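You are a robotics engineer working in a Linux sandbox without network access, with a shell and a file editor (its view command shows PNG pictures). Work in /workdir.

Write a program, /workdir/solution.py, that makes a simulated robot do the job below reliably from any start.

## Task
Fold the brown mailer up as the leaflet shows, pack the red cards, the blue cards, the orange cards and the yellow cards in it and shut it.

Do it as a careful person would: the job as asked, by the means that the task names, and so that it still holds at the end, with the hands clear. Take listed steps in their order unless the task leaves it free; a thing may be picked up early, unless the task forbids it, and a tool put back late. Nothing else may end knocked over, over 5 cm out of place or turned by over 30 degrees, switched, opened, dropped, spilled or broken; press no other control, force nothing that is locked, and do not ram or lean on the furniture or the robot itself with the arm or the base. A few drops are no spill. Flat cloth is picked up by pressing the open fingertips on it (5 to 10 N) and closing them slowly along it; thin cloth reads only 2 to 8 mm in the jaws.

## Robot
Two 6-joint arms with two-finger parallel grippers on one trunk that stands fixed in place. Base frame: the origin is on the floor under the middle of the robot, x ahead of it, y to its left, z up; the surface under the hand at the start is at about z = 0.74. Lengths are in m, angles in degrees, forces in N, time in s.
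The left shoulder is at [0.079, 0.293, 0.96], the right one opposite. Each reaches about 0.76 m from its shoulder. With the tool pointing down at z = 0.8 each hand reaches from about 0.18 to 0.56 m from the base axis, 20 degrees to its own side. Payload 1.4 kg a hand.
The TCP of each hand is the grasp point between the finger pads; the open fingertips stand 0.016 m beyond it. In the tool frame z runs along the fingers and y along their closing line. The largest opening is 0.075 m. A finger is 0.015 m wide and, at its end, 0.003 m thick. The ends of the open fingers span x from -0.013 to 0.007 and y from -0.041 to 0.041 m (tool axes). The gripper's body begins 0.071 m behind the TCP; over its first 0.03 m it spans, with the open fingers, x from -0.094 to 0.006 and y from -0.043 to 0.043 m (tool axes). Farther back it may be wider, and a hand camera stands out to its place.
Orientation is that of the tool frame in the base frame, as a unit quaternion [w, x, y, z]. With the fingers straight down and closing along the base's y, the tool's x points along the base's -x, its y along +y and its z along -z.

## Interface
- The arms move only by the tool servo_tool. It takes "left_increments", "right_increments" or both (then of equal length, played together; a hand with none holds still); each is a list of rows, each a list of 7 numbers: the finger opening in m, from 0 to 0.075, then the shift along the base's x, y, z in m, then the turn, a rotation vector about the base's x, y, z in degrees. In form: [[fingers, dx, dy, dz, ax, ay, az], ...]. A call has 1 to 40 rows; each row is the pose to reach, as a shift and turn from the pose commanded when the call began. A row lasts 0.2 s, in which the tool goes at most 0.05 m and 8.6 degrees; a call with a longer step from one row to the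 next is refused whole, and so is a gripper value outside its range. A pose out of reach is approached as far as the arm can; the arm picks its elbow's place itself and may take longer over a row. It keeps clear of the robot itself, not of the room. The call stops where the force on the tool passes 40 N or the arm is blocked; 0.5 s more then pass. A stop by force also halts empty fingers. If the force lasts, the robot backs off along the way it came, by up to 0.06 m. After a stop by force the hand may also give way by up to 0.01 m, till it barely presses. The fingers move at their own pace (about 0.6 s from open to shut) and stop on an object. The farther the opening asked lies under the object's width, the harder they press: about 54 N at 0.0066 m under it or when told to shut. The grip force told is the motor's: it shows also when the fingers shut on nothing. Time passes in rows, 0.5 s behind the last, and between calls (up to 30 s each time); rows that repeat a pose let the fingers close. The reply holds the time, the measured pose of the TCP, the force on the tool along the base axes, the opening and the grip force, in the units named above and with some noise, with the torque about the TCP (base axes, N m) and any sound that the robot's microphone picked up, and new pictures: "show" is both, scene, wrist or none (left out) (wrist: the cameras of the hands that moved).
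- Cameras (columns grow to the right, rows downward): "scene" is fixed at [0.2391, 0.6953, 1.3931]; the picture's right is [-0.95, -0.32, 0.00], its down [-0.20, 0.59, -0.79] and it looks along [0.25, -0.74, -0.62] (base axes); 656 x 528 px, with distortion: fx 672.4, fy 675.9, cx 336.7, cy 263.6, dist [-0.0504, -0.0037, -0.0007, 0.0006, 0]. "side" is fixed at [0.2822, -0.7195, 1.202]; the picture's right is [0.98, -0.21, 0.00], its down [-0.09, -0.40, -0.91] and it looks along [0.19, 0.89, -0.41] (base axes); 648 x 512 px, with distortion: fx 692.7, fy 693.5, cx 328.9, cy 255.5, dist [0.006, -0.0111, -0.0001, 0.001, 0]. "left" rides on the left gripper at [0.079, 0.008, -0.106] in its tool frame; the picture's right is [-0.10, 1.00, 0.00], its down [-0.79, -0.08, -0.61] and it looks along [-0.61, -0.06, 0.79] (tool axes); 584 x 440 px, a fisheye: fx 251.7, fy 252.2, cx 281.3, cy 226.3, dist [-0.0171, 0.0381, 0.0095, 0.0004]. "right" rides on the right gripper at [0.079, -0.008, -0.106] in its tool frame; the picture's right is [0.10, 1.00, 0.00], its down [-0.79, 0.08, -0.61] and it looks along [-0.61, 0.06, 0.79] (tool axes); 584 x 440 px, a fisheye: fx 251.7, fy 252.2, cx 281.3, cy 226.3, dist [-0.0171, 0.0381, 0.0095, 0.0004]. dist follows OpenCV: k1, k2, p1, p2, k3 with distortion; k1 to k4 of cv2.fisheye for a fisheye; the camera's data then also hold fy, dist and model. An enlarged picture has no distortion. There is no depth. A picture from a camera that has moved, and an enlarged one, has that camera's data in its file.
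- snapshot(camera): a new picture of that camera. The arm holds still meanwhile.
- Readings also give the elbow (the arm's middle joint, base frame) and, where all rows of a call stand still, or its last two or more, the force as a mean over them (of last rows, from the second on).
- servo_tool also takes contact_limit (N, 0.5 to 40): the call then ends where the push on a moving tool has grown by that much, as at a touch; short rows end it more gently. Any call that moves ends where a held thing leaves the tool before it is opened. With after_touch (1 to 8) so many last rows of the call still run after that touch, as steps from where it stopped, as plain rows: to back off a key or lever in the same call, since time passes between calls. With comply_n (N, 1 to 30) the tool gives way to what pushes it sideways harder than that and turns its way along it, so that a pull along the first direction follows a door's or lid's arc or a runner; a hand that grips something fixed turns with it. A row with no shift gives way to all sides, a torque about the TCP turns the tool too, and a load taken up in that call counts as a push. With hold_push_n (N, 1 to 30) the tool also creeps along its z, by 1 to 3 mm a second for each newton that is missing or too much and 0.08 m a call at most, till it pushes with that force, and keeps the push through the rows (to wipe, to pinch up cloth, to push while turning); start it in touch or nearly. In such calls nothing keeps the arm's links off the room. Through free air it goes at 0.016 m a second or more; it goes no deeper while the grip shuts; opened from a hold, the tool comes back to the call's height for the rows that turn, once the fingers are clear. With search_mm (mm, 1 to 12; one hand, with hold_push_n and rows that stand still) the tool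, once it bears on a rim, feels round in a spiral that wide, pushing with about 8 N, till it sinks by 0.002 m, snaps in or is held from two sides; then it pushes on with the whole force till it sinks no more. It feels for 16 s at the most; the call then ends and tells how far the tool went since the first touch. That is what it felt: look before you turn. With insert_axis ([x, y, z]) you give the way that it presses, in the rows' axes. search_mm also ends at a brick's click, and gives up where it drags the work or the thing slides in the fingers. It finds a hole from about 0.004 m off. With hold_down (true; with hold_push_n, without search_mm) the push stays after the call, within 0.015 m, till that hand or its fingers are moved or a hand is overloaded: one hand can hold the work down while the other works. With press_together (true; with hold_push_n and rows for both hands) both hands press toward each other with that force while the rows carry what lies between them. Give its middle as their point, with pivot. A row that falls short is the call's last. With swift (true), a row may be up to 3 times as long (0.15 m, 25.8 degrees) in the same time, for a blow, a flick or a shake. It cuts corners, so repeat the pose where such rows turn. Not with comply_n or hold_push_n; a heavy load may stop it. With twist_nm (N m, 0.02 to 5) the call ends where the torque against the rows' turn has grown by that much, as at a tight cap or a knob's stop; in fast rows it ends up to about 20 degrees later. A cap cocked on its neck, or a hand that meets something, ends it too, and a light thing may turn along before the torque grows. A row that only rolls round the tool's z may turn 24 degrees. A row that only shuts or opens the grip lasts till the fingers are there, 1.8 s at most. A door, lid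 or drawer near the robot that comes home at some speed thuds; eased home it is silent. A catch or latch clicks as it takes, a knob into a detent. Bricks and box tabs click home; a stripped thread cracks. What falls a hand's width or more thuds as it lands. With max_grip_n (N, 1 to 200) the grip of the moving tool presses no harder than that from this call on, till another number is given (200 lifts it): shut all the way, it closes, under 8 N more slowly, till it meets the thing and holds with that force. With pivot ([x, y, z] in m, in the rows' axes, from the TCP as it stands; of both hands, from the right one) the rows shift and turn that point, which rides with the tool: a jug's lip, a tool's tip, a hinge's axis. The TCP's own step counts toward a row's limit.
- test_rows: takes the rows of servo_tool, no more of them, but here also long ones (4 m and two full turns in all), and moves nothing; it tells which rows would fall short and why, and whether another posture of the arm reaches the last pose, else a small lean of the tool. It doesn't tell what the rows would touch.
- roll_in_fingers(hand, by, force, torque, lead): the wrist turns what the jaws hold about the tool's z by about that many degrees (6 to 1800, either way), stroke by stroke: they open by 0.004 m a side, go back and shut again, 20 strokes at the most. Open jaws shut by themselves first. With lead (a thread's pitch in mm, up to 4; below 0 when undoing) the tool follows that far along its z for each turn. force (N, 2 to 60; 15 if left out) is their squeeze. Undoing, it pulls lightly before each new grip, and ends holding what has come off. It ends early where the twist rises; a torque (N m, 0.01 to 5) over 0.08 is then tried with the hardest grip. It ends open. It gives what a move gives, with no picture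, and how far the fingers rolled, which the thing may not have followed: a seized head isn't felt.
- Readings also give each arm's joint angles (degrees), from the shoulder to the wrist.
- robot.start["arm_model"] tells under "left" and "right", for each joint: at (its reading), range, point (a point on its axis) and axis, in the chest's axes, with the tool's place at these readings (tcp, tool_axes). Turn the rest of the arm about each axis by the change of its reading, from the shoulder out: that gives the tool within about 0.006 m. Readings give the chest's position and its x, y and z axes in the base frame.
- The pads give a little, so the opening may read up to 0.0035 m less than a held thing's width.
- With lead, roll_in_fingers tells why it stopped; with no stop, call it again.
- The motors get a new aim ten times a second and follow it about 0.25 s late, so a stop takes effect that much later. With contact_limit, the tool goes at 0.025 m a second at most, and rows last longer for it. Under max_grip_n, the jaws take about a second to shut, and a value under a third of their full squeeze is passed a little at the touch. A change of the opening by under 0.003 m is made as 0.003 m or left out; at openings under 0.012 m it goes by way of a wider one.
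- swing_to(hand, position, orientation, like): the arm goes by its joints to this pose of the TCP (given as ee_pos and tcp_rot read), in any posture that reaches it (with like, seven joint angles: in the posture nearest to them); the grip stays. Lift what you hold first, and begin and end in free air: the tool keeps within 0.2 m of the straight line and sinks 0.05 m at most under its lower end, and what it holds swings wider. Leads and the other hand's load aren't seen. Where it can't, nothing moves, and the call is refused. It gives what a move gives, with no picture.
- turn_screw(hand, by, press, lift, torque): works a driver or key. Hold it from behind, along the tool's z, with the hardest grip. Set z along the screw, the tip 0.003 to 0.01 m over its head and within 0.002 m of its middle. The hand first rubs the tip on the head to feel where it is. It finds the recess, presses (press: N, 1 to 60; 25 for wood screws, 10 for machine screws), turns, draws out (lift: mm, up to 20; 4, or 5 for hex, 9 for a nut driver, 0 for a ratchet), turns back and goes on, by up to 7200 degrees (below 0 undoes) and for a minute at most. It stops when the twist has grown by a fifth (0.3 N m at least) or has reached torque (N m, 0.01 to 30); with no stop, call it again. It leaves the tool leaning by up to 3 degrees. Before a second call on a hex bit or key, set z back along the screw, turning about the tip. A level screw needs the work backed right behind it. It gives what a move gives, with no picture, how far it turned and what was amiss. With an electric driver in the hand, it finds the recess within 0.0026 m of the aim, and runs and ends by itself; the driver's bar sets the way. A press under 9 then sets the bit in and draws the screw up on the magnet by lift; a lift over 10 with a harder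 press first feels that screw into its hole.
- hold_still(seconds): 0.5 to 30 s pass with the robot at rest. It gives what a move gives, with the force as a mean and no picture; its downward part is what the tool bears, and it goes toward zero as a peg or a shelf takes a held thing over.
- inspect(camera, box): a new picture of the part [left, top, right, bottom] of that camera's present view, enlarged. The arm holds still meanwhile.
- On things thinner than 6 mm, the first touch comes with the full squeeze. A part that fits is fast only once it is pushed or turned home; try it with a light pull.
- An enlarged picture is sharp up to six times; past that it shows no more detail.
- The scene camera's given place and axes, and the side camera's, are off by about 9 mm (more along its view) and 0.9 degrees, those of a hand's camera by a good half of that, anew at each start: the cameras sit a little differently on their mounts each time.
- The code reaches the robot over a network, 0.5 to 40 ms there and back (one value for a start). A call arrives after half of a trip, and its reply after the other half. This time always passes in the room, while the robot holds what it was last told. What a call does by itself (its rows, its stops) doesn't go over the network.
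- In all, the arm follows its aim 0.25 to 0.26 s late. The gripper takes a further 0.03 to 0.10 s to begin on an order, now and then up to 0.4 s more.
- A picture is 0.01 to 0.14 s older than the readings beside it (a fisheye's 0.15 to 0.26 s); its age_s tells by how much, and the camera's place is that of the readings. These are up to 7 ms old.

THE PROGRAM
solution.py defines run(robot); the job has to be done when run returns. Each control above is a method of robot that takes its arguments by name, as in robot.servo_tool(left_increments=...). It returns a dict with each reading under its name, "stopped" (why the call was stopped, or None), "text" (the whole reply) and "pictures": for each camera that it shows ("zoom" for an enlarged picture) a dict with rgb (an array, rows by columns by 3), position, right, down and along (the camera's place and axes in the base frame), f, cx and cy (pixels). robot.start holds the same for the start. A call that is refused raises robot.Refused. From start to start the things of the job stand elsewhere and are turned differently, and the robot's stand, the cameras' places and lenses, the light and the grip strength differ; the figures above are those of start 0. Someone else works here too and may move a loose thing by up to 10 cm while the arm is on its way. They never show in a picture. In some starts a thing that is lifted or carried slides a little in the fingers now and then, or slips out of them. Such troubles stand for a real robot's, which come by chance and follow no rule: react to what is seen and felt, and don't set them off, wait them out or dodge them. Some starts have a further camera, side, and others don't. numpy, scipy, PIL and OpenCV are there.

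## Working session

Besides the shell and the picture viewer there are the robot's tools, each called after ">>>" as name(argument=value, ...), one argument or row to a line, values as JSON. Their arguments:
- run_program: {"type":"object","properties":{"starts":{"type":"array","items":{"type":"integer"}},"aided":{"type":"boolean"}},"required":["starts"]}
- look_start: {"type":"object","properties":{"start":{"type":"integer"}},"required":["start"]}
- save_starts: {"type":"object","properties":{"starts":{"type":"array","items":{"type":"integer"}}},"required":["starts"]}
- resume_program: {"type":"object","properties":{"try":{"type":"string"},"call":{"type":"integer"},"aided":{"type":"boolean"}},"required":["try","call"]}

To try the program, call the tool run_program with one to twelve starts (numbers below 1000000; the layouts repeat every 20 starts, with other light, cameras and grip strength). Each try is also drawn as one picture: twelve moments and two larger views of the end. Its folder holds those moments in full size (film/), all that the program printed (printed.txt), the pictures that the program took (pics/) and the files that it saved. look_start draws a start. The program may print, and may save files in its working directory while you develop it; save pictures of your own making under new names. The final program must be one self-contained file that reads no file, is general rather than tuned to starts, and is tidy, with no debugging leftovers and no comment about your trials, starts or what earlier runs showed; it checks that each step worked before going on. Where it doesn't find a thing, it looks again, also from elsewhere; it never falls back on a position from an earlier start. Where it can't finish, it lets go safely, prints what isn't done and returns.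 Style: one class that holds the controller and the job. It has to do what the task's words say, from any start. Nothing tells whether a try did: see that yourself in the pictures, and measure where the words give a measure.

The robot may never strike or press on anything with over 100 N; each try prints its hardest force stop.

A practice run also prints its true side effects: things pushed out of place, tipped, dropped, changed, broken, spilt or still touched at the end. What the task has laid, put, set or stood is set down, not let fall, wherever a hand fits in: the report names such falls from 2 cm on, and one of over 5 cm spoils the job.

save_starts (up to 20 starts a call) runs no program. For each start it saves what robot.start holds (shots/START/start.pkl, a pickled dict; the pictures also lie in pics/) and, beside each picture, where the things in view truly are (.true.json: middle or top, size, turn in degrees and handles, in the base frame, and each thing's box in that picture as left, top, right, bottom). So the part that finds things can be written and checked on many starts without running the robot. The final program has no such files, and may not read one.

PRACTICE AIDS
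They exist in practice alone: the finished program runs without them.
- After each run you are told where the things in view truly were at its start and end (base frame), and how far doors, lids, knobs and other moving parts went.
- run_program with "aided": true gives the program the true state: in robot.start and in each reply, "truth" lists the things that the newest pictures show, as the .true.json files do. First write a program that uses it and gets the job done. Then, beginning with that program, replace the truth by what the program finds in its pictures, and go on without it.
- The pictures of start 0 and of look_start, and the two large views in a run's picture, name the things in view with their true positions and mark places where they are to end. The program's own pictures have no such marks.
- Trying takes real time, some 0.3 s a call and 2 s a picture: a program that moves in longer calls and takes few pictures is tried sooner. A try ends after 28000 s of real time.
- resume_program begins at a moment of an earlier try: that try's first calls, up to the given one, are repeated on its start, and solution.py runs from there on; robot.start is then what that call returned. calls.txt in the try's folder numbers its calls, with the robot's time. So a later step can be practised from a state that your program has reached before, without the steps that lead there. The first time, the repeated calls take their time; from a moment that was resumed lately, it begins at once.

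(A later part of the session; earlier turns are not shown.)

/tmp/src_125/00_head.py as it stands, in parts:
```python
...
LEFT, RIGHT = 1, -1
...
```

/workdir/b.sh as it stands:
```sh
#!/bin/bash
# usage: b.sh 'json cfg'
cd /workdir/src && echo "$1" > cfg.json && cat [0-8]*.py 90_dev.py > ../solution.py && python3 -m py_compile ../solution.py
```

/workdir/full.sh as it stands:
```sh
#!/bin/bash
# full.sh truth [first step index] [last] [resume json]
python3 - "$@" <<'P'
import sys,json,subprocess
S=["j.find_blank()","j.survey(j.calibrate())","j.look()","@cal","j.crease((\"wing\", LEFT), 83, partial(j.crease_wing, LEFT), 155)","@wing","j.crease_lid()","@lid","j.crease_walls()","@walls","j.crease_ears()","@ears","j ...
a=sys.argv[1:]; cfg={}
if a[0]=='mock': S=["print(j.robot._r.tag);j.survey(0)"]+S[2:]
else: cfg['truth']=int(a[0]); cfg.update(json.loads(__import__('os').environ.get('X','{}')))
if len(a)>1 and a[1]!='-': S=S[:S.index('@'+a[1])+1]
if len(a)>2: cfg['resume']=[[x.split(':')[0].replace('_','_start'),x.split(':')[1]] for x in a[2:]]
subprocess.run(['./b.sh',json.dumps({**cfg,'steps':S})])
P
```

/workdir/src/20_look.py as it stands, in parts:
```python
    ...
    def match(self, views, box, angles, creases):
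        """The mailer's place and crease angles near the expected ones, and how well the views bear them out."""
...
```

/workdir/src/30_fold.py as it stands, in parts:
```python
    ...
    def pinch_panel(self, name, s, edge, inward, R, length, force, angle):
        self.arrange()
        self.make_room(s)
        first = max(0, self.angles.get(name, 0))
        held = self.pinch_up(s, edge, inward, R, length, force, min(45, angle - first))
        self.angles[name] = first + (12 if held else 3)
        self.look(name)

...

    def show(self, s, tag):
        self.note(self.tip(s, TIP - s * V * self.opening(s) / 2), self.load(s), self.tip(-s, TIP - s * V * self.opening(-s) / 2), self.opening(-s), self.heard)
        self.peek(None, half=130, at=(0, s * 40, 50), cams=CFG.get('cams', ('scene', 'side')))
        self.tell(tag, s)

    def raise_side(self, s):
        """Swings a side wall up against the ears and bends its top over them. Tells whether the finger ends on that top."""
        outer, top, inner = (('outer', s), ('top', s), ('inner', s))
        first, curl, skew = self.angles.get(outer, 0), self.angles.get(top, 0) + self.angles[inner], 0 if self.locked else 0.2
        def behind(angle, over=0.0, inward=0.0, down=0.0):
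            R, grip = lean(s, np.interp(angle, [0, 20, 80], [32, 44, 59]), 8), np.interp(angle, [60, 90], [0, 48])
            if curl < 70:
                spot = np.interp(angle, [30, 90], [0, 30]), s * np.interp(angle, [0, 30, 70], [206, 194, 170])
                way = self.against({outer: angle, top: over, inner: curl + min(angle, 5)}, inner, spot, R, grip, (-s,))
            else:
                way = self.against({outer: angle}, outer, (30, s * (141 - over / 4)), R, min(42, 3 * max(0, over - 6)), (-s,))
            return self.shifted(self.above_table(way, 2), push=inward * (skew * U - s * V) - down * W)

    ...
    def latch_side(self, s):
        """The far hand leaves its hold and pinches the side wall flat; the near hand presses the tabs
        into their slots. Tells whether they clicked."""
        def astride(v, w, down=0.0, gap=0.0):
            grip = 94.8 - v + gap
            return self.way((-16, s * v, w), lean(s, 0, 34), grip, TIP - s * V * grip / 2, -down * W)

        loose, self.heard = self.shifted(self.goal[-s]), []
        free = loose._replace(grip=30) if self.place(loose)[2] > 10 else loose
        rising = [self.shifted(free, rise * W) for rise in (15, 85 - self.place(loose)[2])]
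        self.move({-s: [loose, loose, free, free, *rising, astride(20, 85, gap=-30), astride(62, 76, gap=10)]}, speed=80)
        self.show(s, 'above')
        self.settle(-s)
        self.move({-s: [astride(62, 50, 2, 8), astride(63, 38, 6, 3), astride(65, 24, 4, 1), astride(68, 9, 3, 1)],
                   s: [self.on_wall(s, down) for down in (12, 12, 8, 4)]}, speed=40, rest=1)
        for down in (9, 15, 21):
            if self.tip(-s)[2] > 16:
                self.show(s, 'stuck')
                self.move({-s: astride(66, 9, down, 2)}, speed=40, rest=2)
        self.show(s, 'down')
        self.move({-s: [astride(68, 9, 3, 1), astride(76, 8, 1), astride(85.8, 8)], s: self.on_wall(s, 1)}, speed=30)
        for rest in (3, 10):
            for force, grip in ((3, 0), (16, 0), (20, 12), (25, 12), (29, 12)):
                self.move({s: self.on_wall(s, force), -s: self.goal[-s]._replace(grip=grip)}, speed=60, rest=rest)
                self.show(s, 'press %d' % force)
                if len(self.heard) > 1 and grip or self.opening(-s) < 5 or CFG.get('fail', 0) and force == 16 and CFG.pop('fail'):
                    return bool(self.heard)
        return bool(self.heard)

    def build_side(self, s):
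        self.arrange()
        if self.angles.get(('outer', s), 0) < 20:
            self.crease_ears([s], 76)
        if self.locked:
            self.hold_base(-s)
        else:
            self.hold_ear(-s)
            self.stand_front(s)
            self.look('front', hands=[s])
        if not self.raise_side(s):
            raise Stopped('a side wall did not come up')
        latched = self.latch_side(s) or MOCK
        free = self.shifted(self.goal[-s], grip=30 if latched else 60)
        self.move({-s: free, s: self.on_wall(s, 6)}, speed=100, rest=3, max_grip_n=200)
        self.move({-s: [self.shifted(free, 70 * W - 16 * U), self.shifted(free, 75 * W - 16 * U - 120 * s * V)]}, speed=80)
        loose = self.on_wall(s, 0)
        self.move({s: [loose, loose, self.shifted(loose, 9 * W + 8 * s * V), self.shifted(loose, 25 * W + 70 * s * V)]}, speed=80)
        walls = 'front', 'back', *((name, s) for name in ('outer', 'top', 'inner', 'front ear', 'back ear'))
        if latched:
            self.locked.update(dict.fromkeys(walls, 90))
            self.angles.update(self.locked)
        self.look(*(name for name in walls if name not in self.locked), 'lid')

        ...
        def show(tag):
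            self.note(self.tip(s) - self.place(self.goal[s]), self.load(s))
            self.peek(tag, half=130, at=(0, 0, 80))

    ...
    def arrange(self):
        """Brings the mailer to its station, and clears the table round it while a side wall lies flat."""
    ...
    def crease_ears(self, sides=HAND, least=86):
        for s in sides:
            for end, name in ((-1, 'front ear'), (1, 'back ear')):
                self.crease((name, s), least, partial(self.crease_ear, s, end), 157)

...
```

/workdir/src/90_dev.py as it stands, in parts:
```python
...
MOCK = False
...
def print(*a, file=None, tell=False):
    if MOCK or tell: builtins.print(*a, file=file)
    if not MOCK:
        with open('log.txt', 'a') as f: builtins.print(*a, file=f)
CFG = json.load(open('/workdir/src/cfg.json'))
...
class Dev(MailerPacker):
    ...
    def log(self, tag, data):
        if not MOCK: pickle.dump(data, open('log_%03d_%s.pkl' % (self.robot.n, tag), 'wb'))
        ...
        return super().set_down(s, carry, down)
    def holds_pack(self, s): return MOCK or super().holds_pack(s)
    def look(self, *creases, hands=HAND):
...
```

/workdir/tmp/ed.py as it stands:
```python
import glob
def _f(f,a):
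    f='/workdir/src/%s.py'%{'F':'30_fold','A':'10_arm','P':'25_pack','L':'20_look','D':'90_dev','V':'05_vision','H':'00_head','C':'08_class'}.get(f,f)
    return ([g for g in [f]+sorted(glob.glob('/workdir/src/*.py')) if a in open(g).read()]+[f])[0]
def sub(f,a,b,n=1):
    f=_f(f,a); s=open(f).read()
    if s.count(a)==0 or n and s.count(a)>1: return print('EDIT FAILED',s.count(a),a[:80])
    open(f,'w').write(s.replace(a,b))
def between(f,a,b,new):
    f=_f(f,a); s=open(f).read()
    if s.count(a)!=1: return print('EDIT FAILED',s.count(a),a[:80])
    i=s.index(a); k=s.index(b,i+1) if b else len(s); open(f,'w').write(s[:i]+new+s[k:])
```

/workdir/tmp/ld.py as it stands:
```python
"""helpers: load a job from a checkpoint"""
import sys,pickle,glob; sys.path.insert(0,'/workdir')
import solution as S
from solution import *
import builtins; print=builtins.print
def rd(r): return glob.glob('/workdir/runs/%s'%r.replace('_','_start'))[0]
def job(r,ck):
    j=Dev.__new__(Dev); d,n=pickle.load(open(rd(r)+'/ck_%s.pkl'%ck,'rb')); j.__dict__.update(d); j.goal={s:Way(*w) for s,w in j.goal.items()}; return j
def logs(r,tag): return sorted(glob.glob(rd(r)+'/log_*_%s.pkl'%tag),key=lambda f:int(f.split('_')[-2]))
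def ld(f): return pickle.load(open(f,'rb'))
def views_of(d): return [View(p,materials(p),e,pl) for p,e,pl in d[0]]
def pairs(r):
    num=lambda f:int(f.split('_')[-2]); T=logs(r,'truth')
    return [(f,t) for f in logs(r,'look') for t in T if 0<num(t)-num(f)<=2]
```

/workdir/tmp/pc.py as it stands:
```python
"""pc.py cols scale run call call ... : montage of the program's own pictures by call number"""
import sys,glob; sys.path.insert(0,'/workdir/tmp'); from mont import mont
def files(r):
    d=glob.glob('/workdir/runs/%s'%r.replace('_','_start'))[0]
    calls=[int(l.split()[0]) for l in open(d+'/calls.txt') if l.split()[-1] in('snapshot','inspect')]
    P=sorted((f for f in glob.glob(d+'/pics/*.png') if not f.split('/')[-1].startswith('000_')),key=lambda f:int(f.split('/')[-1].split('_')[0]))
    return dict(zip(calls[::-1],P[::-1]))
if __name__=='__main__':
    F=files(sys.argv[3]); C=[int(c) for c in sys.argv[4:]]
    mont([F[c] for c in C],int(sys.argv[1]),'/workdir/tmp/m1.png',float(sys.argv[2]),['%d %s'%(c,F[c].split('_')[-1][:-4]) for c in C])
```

```bash
cd /workdir && python3 tmp/pc.py 3 0.9 129_334 468 469 502 503 504 527; cp runs/126_start334/ck_cal.pkl runs/129_start334/; cat tmp/mv.py | head -30; grep -h -A2 "B o[LR] " runs/12[46]_start*/log.txt | grep -v "B o\|^--" | awk 'NR%2==1' | cut -c1-45 | head -60 | column -c 200
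```

```text
"""mv.py run from to : the hands' state at each servo call"""
import sys; sys.path.insert(0,'/workdir/tmp')
from ld import *
def stream(r):
    with open(rd(r)+'/moves.pkl','rb') as h:
        while True:
            try: yield pickle.load(h)
            except EOFError: return
def states(r):
    j=job(r,'cal')
    for n,stack,reading,aim,drive,goal,box in stream(r):
        j.reading,j.aim,j.drive,j.goal,j.box=reading,aim,drive,{s:Way(*w) for s,w in goal.items()},box
        yield n,stack,j
if __name__=='__main__':
    r,a,b=sys.argv[1],int(sys.argv[2]),int(sys.argv[3]); hands=[int(x) for x in sys.argv[4:]] or HAND
    for n,stack,j in states(r):
        if a<=n<=b:
            for s in hands:
                T=j.tool(s); print(n,'/'.join(stack[-3:-1]),HAND[s][0],'tip',apply(T,TIP),'lag',j.box[:3,:3]@j.lag(s),'load',j.box[:3,:3]@j.load(s),'F',np.array(j.reading[HAND[s]+'_wrist_force']),'rot',np.degrees(rotvec(T[:3,:3]@j.goal[s].pose[:3,:3].T)),'q',np.degrees(j.joints(s)).round(),'op %.1f'%j.opening(s))bash: column: command not found
```

View /workdir/tmp/m1.png

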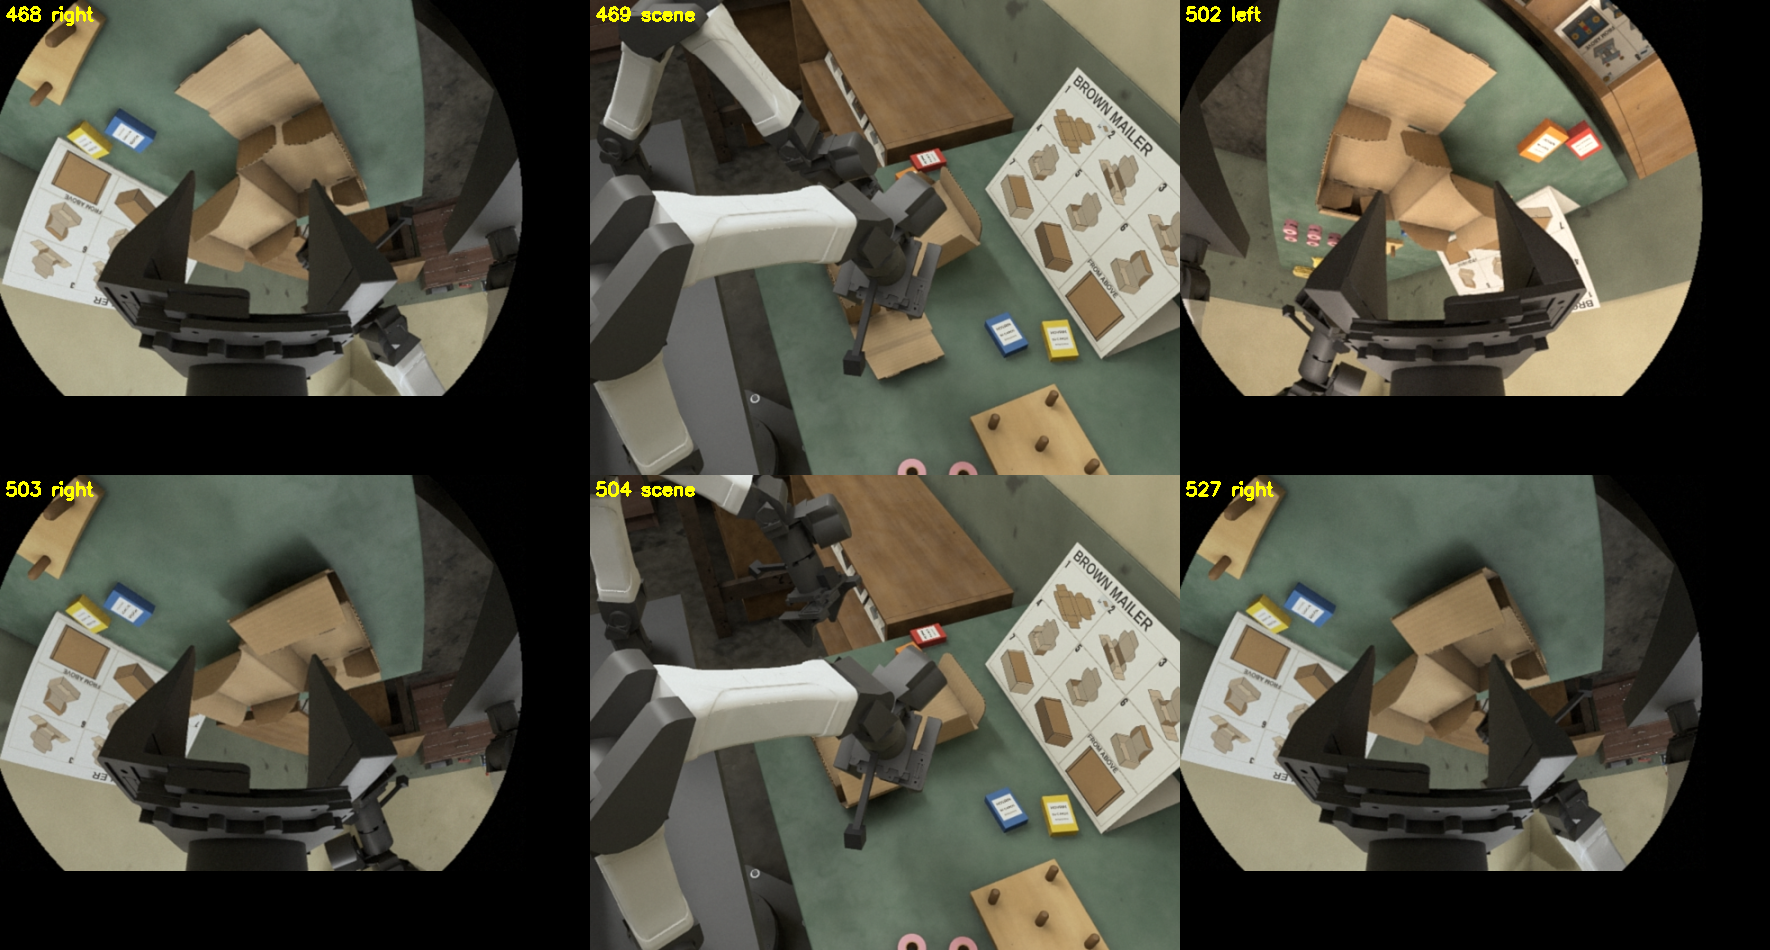

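```bash
cd /workdir && cat > tmp/latch.py <<'E'
import glob,re,sys,numpy as np
rows=[]
for f in sorted(sum((glob.glob('runs/%s_start*/log.txt'%a) for a in sys.argv[1:]),[])):
    L=open(f).read().split('\n')
    for i,l in enumerate(L):
        if re.match(r'  B o[LR] ',l):
            V=[]
            for k in L[i+1:]:
                if k.startswith('#'): break
                if k.startswith('['): V.append(([float(x) for x in re.findall(r'-?\d+\.\d*',k)],k.count('click')))
            fr=re.search(r'front (\d+) \{front\}',L[i-1]+L[i-2])
            if len(V)>3: rows.append((f[5:].split('/')[0].replace('start',''),l[5],fr and fr[1],V))
for side in 'RL':
    R=[r for r in rows if r[1]==side]; O=np.array([r[3][1][0][:3] for r in R]); print(side,len(R),'over pct',np.percentile(O,[5,50,95],axis=0).round(1).tolist())
    for r in R:
        if r[3][3][0][8]>16 or len(r[3])>8: print('  ',r[:3],r[3][1][0][:3],' '.join('%.0f/%.0f'%(v[0][2],v[0][8]) for v in r[3][3:9]),len(r[3]),r[3][-1][1])
    D=np.array([[r[3][3][0][2],r[3][3][0][8]] for r in R]); print('down',np.percentile(D,[5,50,95],axis=0).round(1).tolist())
E
python3 tmp/latch.py 101 102 108 113 121 122 124 126 129; grep -h "{front}" runs/1[012]*_start*/log.txt | grep -o "front [0-9]* {" | awk '$2>60{print $2}' | sort -n | uniq -c | tr '\n' ' '; tail -12 <(grep -B30 "checkpoint ears" runs/126_start334/log.txt | cut -c1-200)
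```

```text
R 78 over pct [[26.7, -78.3, 49.5], [29.6, -77.1, 51.3], [32.0, -75.7, 57.3]]
   ('108_1000', 'R', None) [33.2, -75.9, 51.6] 52/11 55/12 51/12 50/12 48/12 45/12 12 2
   ('108_1061', 'R', '87') [31.2, -76.5, 50.7] 52/9 55/10 50/10 49/10 46/10 44/10 12 2
   ('108_113', 'R', '86') [30.5, -77.2, 51.2] 50/14 54/14 50/14 48/14 46/14 41/14 12 2
   ('113_215', 'R', '87') [30.7, -77.5, 54.0] 51/17 52/6 55/8 51/8 46/8 8 2
   ('121_221', 'R', '84') [29.9, -77.6, 57.4] 54/7 56/7 52/7 50/7 49/7 46/7 12 2
   ('121_222', 'R', '84') [28.1, -76.5, 56.6] 52/15 55/16 51/16 50/16 48/16 46/16 12 2
   ('126_334', 'R', '86') [31.7, -76.0, 53.5] 56/40 56/29 55/18 6 0
   ('129_334', 'R', '86') [29.6, -76.1, 53.9] 56/41 56/33 55/22 55/-2 55/7 50/7 17 0
down [[50.9, 5.9], [52.1, 10.6], [54.4, 14.9]]
L 76 over pct [[24.4, 75.7, 48.0], [26.8, 76.8, 49.1], [30.4, 78.2, 50.1]]
   ('102_118', 'L', None) [29.6, 76.0, 48.1] 49/17 50/7 53/10 49/10 44/10 8 2
   ('108_113', 'L', None) [27.5, 77.1, 49.1] 50/17 50/6 55/8 50/8 47/9 8 2
   ('121_228', 'L', None) [28.9, 76.8, 49.5] 49/17 50/7 54/8 50/8 49/8 8 2
   ('124_269', 'L', None) [25.2, 76.9, 49.5] 50/19 50/9 54/8 50/8 48/9 8 2
down [[49.5, 7.6], [51.3, 12.3], [52.5, 16.0]]
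      3 83      10 84      14 85      23 86      20 87       9 88       2 89       1 90 pinch 65.9 51.8 32.0
#342 look 0.56 [395.5   9.1] -0.3 iR 18 {iR}
== checkpoint walls call 342
  B feL 7/0.0(-2,-1) 14/0.4(1,-2) 21/1.0(1,-3) 30/0.9(1,-2) 37/1.3(1,-4) 48/1.3(0,-4) 59/1.4(1,-3) 72/1.2(0,-3) 84/1.3(0,-3) 99/0.8(1,-4) 112/0.8(2,-6) 127/0.7(2,-7) 141/0.6(2,-6) 149/0.5(2,-4) 155/0.
#372 look 0.58 [395.3   9.2] -0.2 feL 89 front 80 lid -72 {feL front lid}
  B beL 17/0.3(-6,-1) 29/0.5(-1,1) 41/0.7(-1,1) 53/0.8(-1,0) 64/1.2(0,1) 77/1.3(0,1) 91/1.6(1,1) 105/0.6(3,-1) 118/0.6(1,-1) 131/0.0(0,-1) 137/1.2(-3,0) 146/0.7(4,-2) 152/0.4(-0,-1) 157/0.8(-0,-0)
#401 look 0.62 [395.5   9.1] -0.3 beL 92 back 64 lid -72 {beL back lid}
  B feR 8/0.2(-2,1) 19/0.6(-1,2) 28/0.9(0,2) 36/1.3(1,3) 46/1.9(-1,3) 62/2.3(-2,2) 83/1.6(-5,-0) 97/1.7(-1,2) 114/1.1(-1,3) 130/1.0(0,5) 143/1.0(0,6) 153/0.7(2,5) 161/0.7(2,4)
#429 look 0.64 [395.7   8.8] -0.3 feR 94 front 78 lid -72 {feR front lid}
  B beR 17/0.3(-7,1) 27/0.5(-1,-1) 38/0.8(-2,-1) 49/1.1(-2,-1) 60/1.3(-1,-1) 73/1.0(-1,-0) 84/1.4(-0,-0) 97/1.1(4,0) 110/0.0(1,1) 121/0.8(-2,2) 133/1.1(1,2) 142/1.2(2,2) 149/0.9(2,3) 155/1.2(2,2)
#458 look 0.62 [396.2   9.4] -0.3 beR 93 back 62 lid -72 {beR back lid}
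== checkpoint ears call 458
```

```bash
cd /workdir && python3 - <<'E'
import sys; sys.path.insert(0,'tmp')
from ed import *
sub('F','''min(42, 3 * max(0, over - 6)), (-s,))''','''min(42, 3 * max(0, over - 6)), (s,))''')
E
./full.sh 1 side1 126_334:ears
```

```text
(no output)
```

>>> resume_program(
  try="126_start334",
  call=458,
  aided=true,
)

```text
start 334: the program ran to its end; ended at 1027 s after 79 calls; force stops 0; side effects: none; picture: runs/131_start334/film.png
truly, at the start (base frame, m): brown mailer middle [0.387, -0.012, 0.741], turned -91.0 degrees; red cards middle [0.493, 0.213, 0.749], turned 0.0 degrees; brown mailer inside top [0.391, -0.012, 0.743], turned -91.0 degrees; blue cards middle [0.595, -0.2, 0.749], turned 2.0 degrees; orange cards middle [0.585, 0.191, 0.749], turned 10.0 degrees; yellow cards middle [0.673, -0.243, 0.749], turned -17.0 degrees; brown mailer left inner wall middle [0.391, 0.175, 0.741], turned to 0.0 degrees (shut 90.0, open 0.0); pink ticket roll middle [0.288, -0.433, 0.755], turned -65.0 degrees; brown mailer left wall top middle [0.39, 0.143, 0.741], turned to 0.0 degrees (shut 90.0, open 0.0); brown mailer left outer wall middle [0.39, 0.111, 0.741], turned to 0.0 degrees (shut 90.0, open 0.0); brown mailer left front ear middle [0.298, 0.108, 0.741], turned to -0.0 degrees (shut 90.0, open 0.0); pink ticket roll middle [0.36, -0.432, 0.755], turned -15.0 degrees; pink ticket roll middle [0.284, -0.36, 0.755], turned -90.0 degrees; pink ticket roll middle [0.356, -0.358, 0.755], turned -40.0 degrees; brown mailer left back ear middle [0.481, 0.105, 0.741], turned to 0.0 degrees (shut 90.0, open 0.0); pink ticket roll middle [0.422, -0.388, 0.755], turned 10.0 degrees
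truly, at the end (base frame, m): brown mailer middle [0.404, 0.005, 0.741], turned -89.0 degrees; red cards middle [0.641, 0.24, 0.749], turned 90.0 degrees; brown mailer inside top [0.408, 0.005, 0.743], turned -89.0 degrees; blue cards middle [0.595, -0.2, 0.749], turned 2.0 degrees; orange cards middle [0.585, 0.191, 0.749], turned 10.0 degrees; yellow cards middle [0.673, -0.243, 0.749], turned -17.0 degrees; brown mailer right wall top middle [0.405, -0.085, 0.8], turned to 80.1 degrees (shut 90.0, open 0.0); brown mailer left inner wall middle [0.401, 0.191, 0.749], turned to 13.8 degrees (shut 90.0, open 0.0); brown mailer right outer wall middle [0.405, -0.088, 0.771], turned to 89.6 degrees (shut 90.0, open 0.0); brown mailer right inner wall middle [0.405, -0.081, 0.772], turned to 99.1 degrees (shut 90.0, open 0.0); brown mailer right front ear middle [0.369, -0.086, 0.77], turned to 89.6 degrees (shut 90.0, open 0.0); brown mailer left front ear middle [0.366, 0.095, 0.77], turned to 88.0 degrees (shut 90.0, open 0.0); brown mailer left wall top middle [0.401, 0.16, 0.742], turned to 0.5 degrees (shut 90.0, open 0.0); brown mailer left back ear middle [0.439, 0.096, 0.77], turned to 89.2 degrees (shut 90.0, open 0.0); brown mailer right back ear middle [0.442, -0.084, 0.77], turned to 89.5 degrees (shut 90.0, open 0.0); brown mailer left outer wall middle [0.402, 0.128, 0.742], turned to 0.0 degrees (shut 90.0, open 0.0)
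truly, parts that move: brown mailer left inner wall turns from 90 (shut) to 0 (open) degrees: 0 at the start, 0 to 13.8 on the way, 13.8 at the end; brown mailer left wall top turns from 90 (shut) to 0 (open) degrees: 0 at the start, 0 to 0.5 on the way, 0.5 at the end; brown mailer left outer wall turns from 90 (shut) to 0 (open) degrees: 0 at the start, 0 to 0.3 on the way, 0 at the end; brown mailer left front ear turns from 90 (shut) to 0 (open) degrees: -0 at the start, -0 to 88.2 on the way, 88 at the end; brown mailer left back ear turns from 90 (shut) to 0 (open) degrees: 0 at the start, 0 to 94.8 on the way, 89.2 at the end; brown mailer right inner wall turns from 90 (shut) to 0 (open) degrees: 19 at the start, 19 to 124.6 on the way, 99.1 at the end; brown mailer right front ear turns from 90 (shut) to 0 (open) degrees: 92.2 at the start, 89.5 to 92.2 on the way, 89.6 at the end; brown mailer right wall top turns from 90 (shut) to 0 (open) degrees: -0.2 at the start, -0.2 to 80.1 on the way, 80.1 at the end
END call 537 t 1026
```

```bash
cd /workdir; cut -c1-200 runs/131_start334/log.txt; ls runs/131_start334/z* | tr '\n' ' '
```

```text
STOPS 459 servo_tool ['stops so far: 1, the hardest at 40 N'] None
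ear grip 2.2
#467 t959 front: back 91 beL 90 beR 90 feL 88 feR 92 front 89 iL 14 wL 90 off [20.8 -2.4] 2.2 tilt 0
#473 look 0.54 at [399.   9.] 3 err [-18.    2.4] 0.6 front 85(+1) {front}
  B oR 10/0.6(0,-2) 22/0.6(1,-1) 33/1.3(2,-2) 46/1.1(3,-2) 58/1.4(1,-2) 68/1.5(1,-3) 75/1.2(1,-4) 81/1.3(0,-3)
[  25.4 -101.4   79.6] [ 0.1  1.3 -0.7] [19.5 90.  21.4] 2.2 []
   #486 risen: feR 92 beR 90 oR 74 tR 6 iR 29 [10.  4.] -6 tilt 0
[ 29.6 -76.   53.5] [  0.9   0.7 -12.9] [19.6 90.  21.2] 2.2 []
   #489 over: feR 92 beR 90 oR 87 tR 29 iR 93 [10.  4.] -6 tilt 0
[ 29.6 -76.   53.6] [  0.9   0.7 -13. ] [-17.1 -61.8  76.6] 43.2 []
   #492 above: front 85 back 77 feR 92 beR 89 oR 87 tR 29 iR 92 [10.  4.] -5 tilt 0
[ 31.8 -74.9  56.3] [ 0.1 -0.4 -4.6] [-14.7 -61.7  37.6] 29.2 []
   #497 stuck: front 85 back 78 feR 92 beR 89 oR 89 tR 28 iR 113 [10.  2.] -5 tilt 0
[ 31.7 -74.7  55.7] [ 0.1 -0.5 -4.4] [-14.  -57.9  20.6] 33.8 []
   #500 stuck: front 85 back 79 feR 92 beR 89 oR 90 tR 33 iR 115 [10.  2.] -4 tilt 0
[ 31.8 -74.5  55.3] [-0.  -0.7 -4.2] [-15.9 -60.3  12.5] 31.7 []
   #503 down: front 85 back 80 feR 91 beR 89 oR 89 tR 40 iR 114 [10.  1.] -5 tilt 0
[ 30.3 -74.7  55.1] [ 0.1 -0.7 -3.2] [-16.3 -86.3   6.7] 8.3 []
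   #507 press 3: front 85 back 82 feR 90 beR 90 oR 90 tR 57 iR 123 [ 1. -2.] -0 tilt 1
[ 29.4 -74.5  50.2] [  0.6  -0.5 -16. ] [-15.8 -86.1   6.6] 8.3 []
   #510 press 16: front 85 back 83 feR 90 beR 90 oR 90 tR 58 iR 122 [ 1. -2.] -0 tilt 0
[ 28.6 -74.5  47.5] [  0.6  -0.6 -19.8] [-15.7 -82.6   6.2] 12.2 []
   #513 press 20: front 85 back 83 feR 90 beR 90 oR 90 tR 68 iR 109 [ 1. -2.] -1 tilt 0
[ 26.8 -74.5  45.2] [  0.9  -0.4 -24.7] [-15.7 -82.9   6.2] 11.9 []
   #516 press 25: front 85 back 84 feR 90 beR 90 oR 90 tR 70 iR 108 [ 1. -2.] -1 tilt 0
[ 25.4 -74.2  43.5] [  1.1  -0.5 -28.7] [-15.7 -82.8   6.2] 11.9 []
   #519 press 29: front 85 back 84 feR 90 beR 90 oR 90 tR 70 iR 108 [ 1. -2.] -1 tilt 0
[ 30.  -74.3  53.6] [ 0.  -1.1 -2.7] [-16.  -85.6   6.5] 8.6 []
   #522 press 3: front 85 back 84 feR 90 beR 90 oR 90 tR 70 iR 110 [ 2. -1.] -1 tilt 0
[ 29.1 -74.8  48.6] [  0.5  -0.5 -15.7] [-16.1 -85.6   6.5] 8.6 []
   #525 press 16: front 85 back 84 feR 90 beR 90 oR 90 tR 70 iR 110 [ 2. -1.] -1 tilt 0
NOTE 526 ['heard: click, click']
[ 28.7 -74.5  46.6] [  0.5  -0.7 -19.4] [-16.1 -83.3   6.4] 11.5 ['click', 'click']
   #528 press 20: front 88 back 88 feR 90 beR 90 oR 90 tR 80 iR 99 [ 2. -2.] -1 tilt 0
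#537 look 0.52 at [387.   6.] 1 err [-16.7   1.1] 0.1 lid -74 iR 99(-9) tR 80(+10) {lid}
== checkpoint side1 call 537
END call 537 t 1026
runs/131_start334/z466.jpg runs/131_start334/z467.jpg runs/131_start334/z472.jpg runs/131_start334/z473.jpg runs/131_start334/z485.jpg runs/131_start334/z486.jpg runs/131_start334/z488.jpg runs/131_start334/z489.jpg runs/131_start334/z491.jpg runs/131_start334/z492.jpg runs/131_start334/z496.jpg runs/131_start334/z497.jpg runs/131_start334/z499.jpg runs/131_start334/z500.jpg runs/131_start334/z502.jpg runs/131_start334/z503.jpg runs/131_start334/z506.jpg runs/131_start334/z507.jpg runs/131_start334/z509.jpg runs/131_start334/z510.jpg runs/131_start334/z512.jpg runs/131_start334/z513.jpg runs/131_start334/z515.jpg runs/131_start334/z516.jpg runs/131_start334/z518.jpg runs/131_start334/z519.jpg runs/131_start334/z521.jpg runs/131_start334/z522.jpg runs/131_start334/z524.jpg runs/131_start334/z525.jpg runs/131_start334/z527.jpg runs/131_start334/z528.jpg runs/131_start334/z536.jpg runs/131_start334/z537.jpg 
```

```bash
cd /workdir && X='{"fail":1,"cams":["side"]}' ./full.sh 1 side1 126_334:ears; cat src/cfg.json | cut -c1-100
```

```text
{"truth": 1, "fail": 1, "cams": ["side"], "resume": [["126_start334", "ears"]], "steps": ["j.find_bl
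```

>>> resume_program(
  try="126_start334",
  call=458,
  aided=true,
)

```text
start 334: the program ran to its end; ended at 1229 s after 149 calls; force stops 0; side effects: none; picture: runs/132_start334/film.png
truly, at the start (base frame, m): brown mailer middle [0.387, -0.012, 0.741], turned -91.0 degrees; red cards middle [0.493, 0.213, 0.749], turned 0.0 degrees; brown mailer inside top [0.391, -0.012, 0.743], turned -91.0 degrees; blue cards middle [0.595, -0.2, 0.749], turned 2.0 degrees; orange cards middle [0.585, 0.191, 0.749], turned 10.0 degrees; yellow cards middle [0.673, -0.243, 0.749], turned -17.0 degrees; brown mailer left inner wall middle [0.391, 0.175, 0.741], turned to 0.0 degrees (shut 90.0, open 0.0); pink ticket roll middle [0.288, -0.433, 0.755], turned -65.0 degrees; brown mailer left wall top middle [0.39, 0.143, 0.741], turned to 0.0 degrees (shut 90.0, open 0.0); brown mailer left outer wall middle [0.39, 0.111, 0.741], turned to 0.0 degrees (shut 90.0, open 0.0); brown mailer left front ear middle [0.298, 0.108, 0.741], turned to -0.0 degrees (shut 90.0, open 0.0); pink ticket roll middle [0.36, -0.432, 0.755], turned -15.0 degrees; pink ticket roll middle [0.284, -0.36, 0.755], turned -90.0 degrees; pink ticket roll middle [0.356, -0.358, 0.755], turned -40.0 degrees; brown mailer left back ear middle [0.481, 0.105, 0.741], turned to 0.0 degrees (shut 90.0, open 0.0); pink ticket roll middle [0.422, -0.388, 0.755], turned 10.0 degrees
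truly, at the end (base frame, m): brown mailer middle [0.415, -0.044, 0.742], turned -87.0 degrees; red cards middle [0.641, 0.24, 0.749], turned 90.0 degrees; brown mailer inside top [0.419, -0.044, 0.743], turned -87.0 degrees; blue cards middle [0.595, -0.2, 0.749], turned 2.0 degrees; orange cards middle [0.585, 0.191, 0.749], turned 10.0 degrees; yellow cards middle [0.673, -0.243, 0.749], turned -17.0 degrees; brown mailer right wall top middle [0.419, -0.134, 0.799], turned to 95.0 degrees (shut 90.0, open 0.0); brown mailer right front ear middle [0.382, -0.136, 0.77], turned to 89.5 degrees (shut 90.0, open 0.0); brown mailer right outer wall middle [0.419, -0.138, 0.771], turned to 89.6 degrees (shut 90.0, open 0.0); brown mailer right inner wall middle [0.419, -0.131, 0.77], turned to 85.4 degrees (shut 90.0, open 0.0); brown mailer right back ear middle [0.455, -0.133, 0.77], turned to 89.5 degrees (shut 90.0, open 0.0); brown mailer left inner wall middle [0.407, 0.141, 0.748], turned to 13.5 degrees (shut 90.0, open 0.0); brown mailer right lid wing middle [0.542, -0.119, 0.835], turned to 94.3 degrees (shut 90.0, open 0.0); brown mailer front wall middle [0.35, -0.047, 0.77], turned to 87.5 degrees (shut 90.0, open 0.0); brown mailer left wall top middle [0.408, 0.11, 0.742], turned to 0.1 degrees (shut 90.0, open 0.0); brown mailer left front ear middle [0.373, 0.049, 0.77], turned to 79.3 degrees (shut 90.0, open 0.0)
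truly, parts that move: brown mailer left inner wall turns from 90 (shut) to 0 (open) degrees: 0 at the start, 0 to 13.8 on the way, 13.5 at the end; brown mailer left wall top turns from 90 (shut) to 0 (open) degrees: 0 at the start, 0 to 0.5 on the way, 0.1 at the end; brown mailer left outer wall turns from 90 (shut) to 0 (open) degrees: 0 at the start, 0 to 0.4 on the way, -0 at the end; brown mailer left front ear turns from 90 (shut) to 0 (open) degrees: -0 at the start, -0 to 88.2 on the way, 79.3 at the end; brown mailer left back ear turns from 90 (shut) to 0 (open) degrees: 0 at the start, 0 to 105.2 on the way, 89 at the end; brown mailer right inner wall turns from 90 (shut) to 0 (open) degrees: 19 at the start, 19 to 115.3 on the way, 85.4 at the end; brown mailer right front ear turns from 90 (shut) to 0 (open) degrees: 92.2 at the start, 87.9 to 92.2 on the way, 89.5 at the end; brown mailer right wall top turns from 90 (shut) to 0 (open) degrees: -0.2 at the start, -0.2 to 95 on the way, 95 at the end
END call 607 t 1225
```

```bash
cd /workdir; cut -c1-200 runs/132_start334/log.txt | tail -n +17
```

```text
   #500 press 16: front 85 back 84 feR 90 beR 90 oR 90 tR 70 iR 111 [6. 0.] -1 tilt 0
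#509 look 0.51 at [393.   6.] -0 err [-16.9   0.8] 0.2 back 85 lid -74 beR 90(-2) front 84 feR 90(+0) iR 109(-43) oR 90(+1) tR 70(-14) {front back oR tR iR feR beR lid}
ear grip 2.2
#518 t1056 front: back 89 beL 92 front 91 iR 64 oR 51 off [19.  -0.1] 1.2 tilt 0
#524 look 0.42 at [393.   3.] 1 err [-19.  -2.] 0.4 front 85(+0) tR 45(+11) {front}
  B oR 93/2.1(2,-1)
[ 31.9 -93.3  47.4] [ 0.2  2.  -0.9] [20.2 91.5 21. ] 2.2 []
   #528 risen: feR 89 beR 89 oR 86 tR 45 iR 64 [19.  2.] -0 tilt 0
[ 22.9 -86.1  32.9] [  1.8   3.7 -10.1] [21.  94.4 20.7] 2.2 []
   #530 over: back 90 feR 90 beR 90 oR 83 tR 45 iR 64 [ 9. 16.] -8 tilt 0
STOPPED a side wall did not come up
opening 2.2
#538 look 0.51 at [386.  37.] -4 err [-17.2  -1.7] 0.3 wL 88 flap 68 wR 96 back 68 lid -73 beL 89(+2) beR 89(+3) front 86 feR 90(-1) feL 79(-0) iL 14(+2) iR 63(-3) oR 51(+6) tR 45(+2) {front back lid 
#548 look 0.50 at [393.  15.] -1 err [-17.7  -0.3] 0.3 oR 40(+16) {}
ear grip 2.2
#558 t1161 front: back 90 front 90 off [21.3 -1.8] 2.1 tilt 0
#564 look 0.44 at [396.  15.] 1 err [-18.7   2.4] 0.1 front 85(-1) iR 64(-6) {front}
  B oR 68/1.7(1,-10) 82/1.1(1,-10)
[  30.6 -103.8   55.8] [ 0.4  1.6 -2.3] [18.1 90.  19.5] 2.2 []
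   #569 risen: feR 90 beR 89 oR 80 tR 45 iR 64 [18. -2.] -0 tilt 0
[ 26.3 -73.5  48.3] [  0.6  -1.4 -11.1] [18.  91.2 19. ] 2.2 []
   #571 over: feR 89 beR 89 oR 81 tR 39 iR 88 [17.  1.] -1 tilt 0
[ 26.3 -74.1  48. ] [  0.7  -1.1 -11.2] [-15.4 -61.8  77.8] 43.2 []
   #573 above: front 88 back 91 feR 89 beR 89 oR 81 tR 39 iR 89 [18.  1.] -1 tilt 1
settle 3.6 1.9
NOTE 577 ['stopped in row 12 (right hand): the held thing left the tool; the commanded pose is now the measured one']
[ 29.4 -77.6  44.3] [-0.1 -0.7 -1.9] [-17.2 -79.9  10.7] 28.1 []
   #579 down: front 83 back 90 feR 90 beR 90 oR 89 tR 71 iR 102 [22. -6.] -3 tilt 12
[ 29.5 -74.9  51.4] [ 0.1 -1.  -2.1] [-16.7 -86.3  11.9] 8.6 []
   #582 press 3: front 83 back 83 feR 90 beR 90 oR 90 tR 65 iR 115 [21. -3.] -2 tilt 3
[ 29.  -75.1  46.7] [  0.4  -0.7 -15.1] [-16.7 -86.2  11.8] 8.6 []
   #584 press 16: front 83 back 83 feR 90 beR 90 oR 90 tR 64 iR 115 [21. -3.] -2 tilt 2
[ 28.  -75.7  45.4] [  0.7  -0.3 -19.3] [-17.7 -83.    8.9] 12.2 []
   #586 press 20: front 84 back 84 feR 90 beR 90 oR 90 tR 69 iR 108 [21. -3.] -2 tilt 3
[ 25.3 -75.7  42.4] [  1.   -0.3 -24.2] [-17.7 -83.    8.8] 12.2 []
   #588 press 25: front 84 back 84 feR 90 beR 90 oR 90 tR 70 iR 108 [21. -3.] -2 tilt 3
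NOTE 589 ['stopped in row 4 (left hand): the held thing left the tool; the commanded pose is now the measured one']
[ 20.4 -71.7  40.1] [  0.7  -2.9 -27.1] [-17.2 -82.1   6.7] 11.5 []
   #591 press 29: front 84 back 84 feR 90 beR 90 oR 90 tR 70 iR 108 [15.  1.] 1 tilt 0
[ 27.8 -72.6  53. ] [ 0.2 -2.  -2.4] [-17.6 -83.3   6.9] 8.6 []
   #593 press 3: front 84 back 84 feR 90 beR 90 oR 90 tR 70 iR 110 [17.  2.] 1 tilt 0
[ 26.  -71.   48.6] [  0.4  -2.7 -15. ] [-17.5 -83.3   6.8] 8.6 []
   #595 press 16: front 84 back 84 feR 90 beR 90 oR 90 tR 70 iR 110 [17.  2.] 1 tilt 0
NOTE 596 ['heard: click, click']
[ 25.6 -70.8  44.9] [  0.2  -3.4 -18.2] [-16.8 -82.5   7. ] 11.9 ['click', 'click']
   #597 press 20: front 88 back 87 feR 90 beR 90 oR 90 tR 95 iR 86 [17.  2.] 1 tilt 0
settle 17.3 1.3
#607 look 0.61 at [397. -43.] 3 err [-17.6   2.2] 0.1 lid -77 {lid}
== checkpoint side1 call 607
END call 607 t 1225
```

```bash
cd /workdir && python3 - <<'E'
import sys; sys.path.insert(0,'tmp')
from ed import *
sub('F','''R, min(42, 3 * max(0, over - 6)), (s,))''','''R, 42, (s,))''')
sub('F','''        for rest in (3, 10):
            for force, grip in ((3, 0), (16, 0), (20, 12), (25, 12), (29, 12)):
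''','''        for rest, pinched in ((3, 16), (10, 16), (10, 24)):
            for force, grip in ((3, 0), (pinched, 0), (pinched + 4, 12), (25, 12), (29, 12)):
''')
sub('F',''' or CFG.get('fail', 0) and force == 16 and CFG.pop('fail'):''',''':''')
sub('F','''        self.arrange()
        if self.angles.get(('outer', s), 0) < 20:
            self.crease_ears([s], 76)
''','''        self.arrange()
        raised = [('outer', s)] if self.angles.get(('outer', s), 0) > 20 else []
        if not raised:
            self.crease_ears([s], 76)
''')
sub('F','''            self.look('front', hands=[s])
''','''            self.look('front', *raised, hands=[s])
''')
sub('D','''    def holds_pack(self, s): return MOCK''','''    def show(self, s, tag):
        super().show(s, tag)
        if tag == 'down' and CFG.get('fail') and s == (LEFT if int(self.first['left_ee_pos'][0] * 1e4) % 3 == 0 else RIGHT):
            CFG.pop('fail'); print('WARN latch cut short', s); raise EOFError
    def latch_side(self, s):
        try: return super().latch_side(s)
        except EOFError: return False
    def holds_pack(self, s): return MOCK''')
E
cat strip.py; X='{"fail":1}' ./full.sh 0 -
```

```text
"""builds the self-contained solution.py from src/"""
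import ast,glob,re,sys
s=''.join(open(f).read()+('\n' if f[-12:-10]>='00' else '') for f in sorted(glob.glob('/workdir/src/[0-8]*.py')))
for a in (' or MOCK','None if MOCK else '," or CFG.get('fail', 0) and force == 16 and CFG.pop('fail')"): s=s.replace(a,'')
drop=set(); DEV=('note','peek','log','trace','show','tell')
for n in ast.walk(ast.parse(s)):
    v=n.value if isinstance(n,ast.Expr) else None
    if isinstance(v,ast.IfExp): v=v.body
    if (isinstance(v,ast.Call) and ast.unparse(v.func) in ['self.'+d for d in DEV]+['show'] or isinstance(n,ast.FunctionDef) and n.name=='show'
        or isinstance(n,ast.If) and re.match('MOCK|CFG',ast.unparse(n.test)) or isinstance(n,ast.Assign) and ast.unparse(n.targets[0])=='self.share'):
        drop|=set(range(n.lineno,n.end_lineno+1+isinstance(n,ast.FunctionDef)))
s='\n'.join(l for i,l in enumerate(s.split('\n'),1) if i not in drop)
s=re.sub(r'\n{3,}(?=    )','\n\n',s); s=re.sub(r'\n{4,}','\n\n\n',s).rstrip()+'\n\n\ndef run(robot):\n    MailerPacker(robot).run()\n'
assert not re.search(r'MOCK|CFG|self\.(%s)\('%'|'.join(DEV),s); compile(s,'x','exec')
open(sys.argv[1] if len(sys.argv)>1 else '/workdir/solution.py','w').write(s); print(s.count('\n'),'lines')
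```

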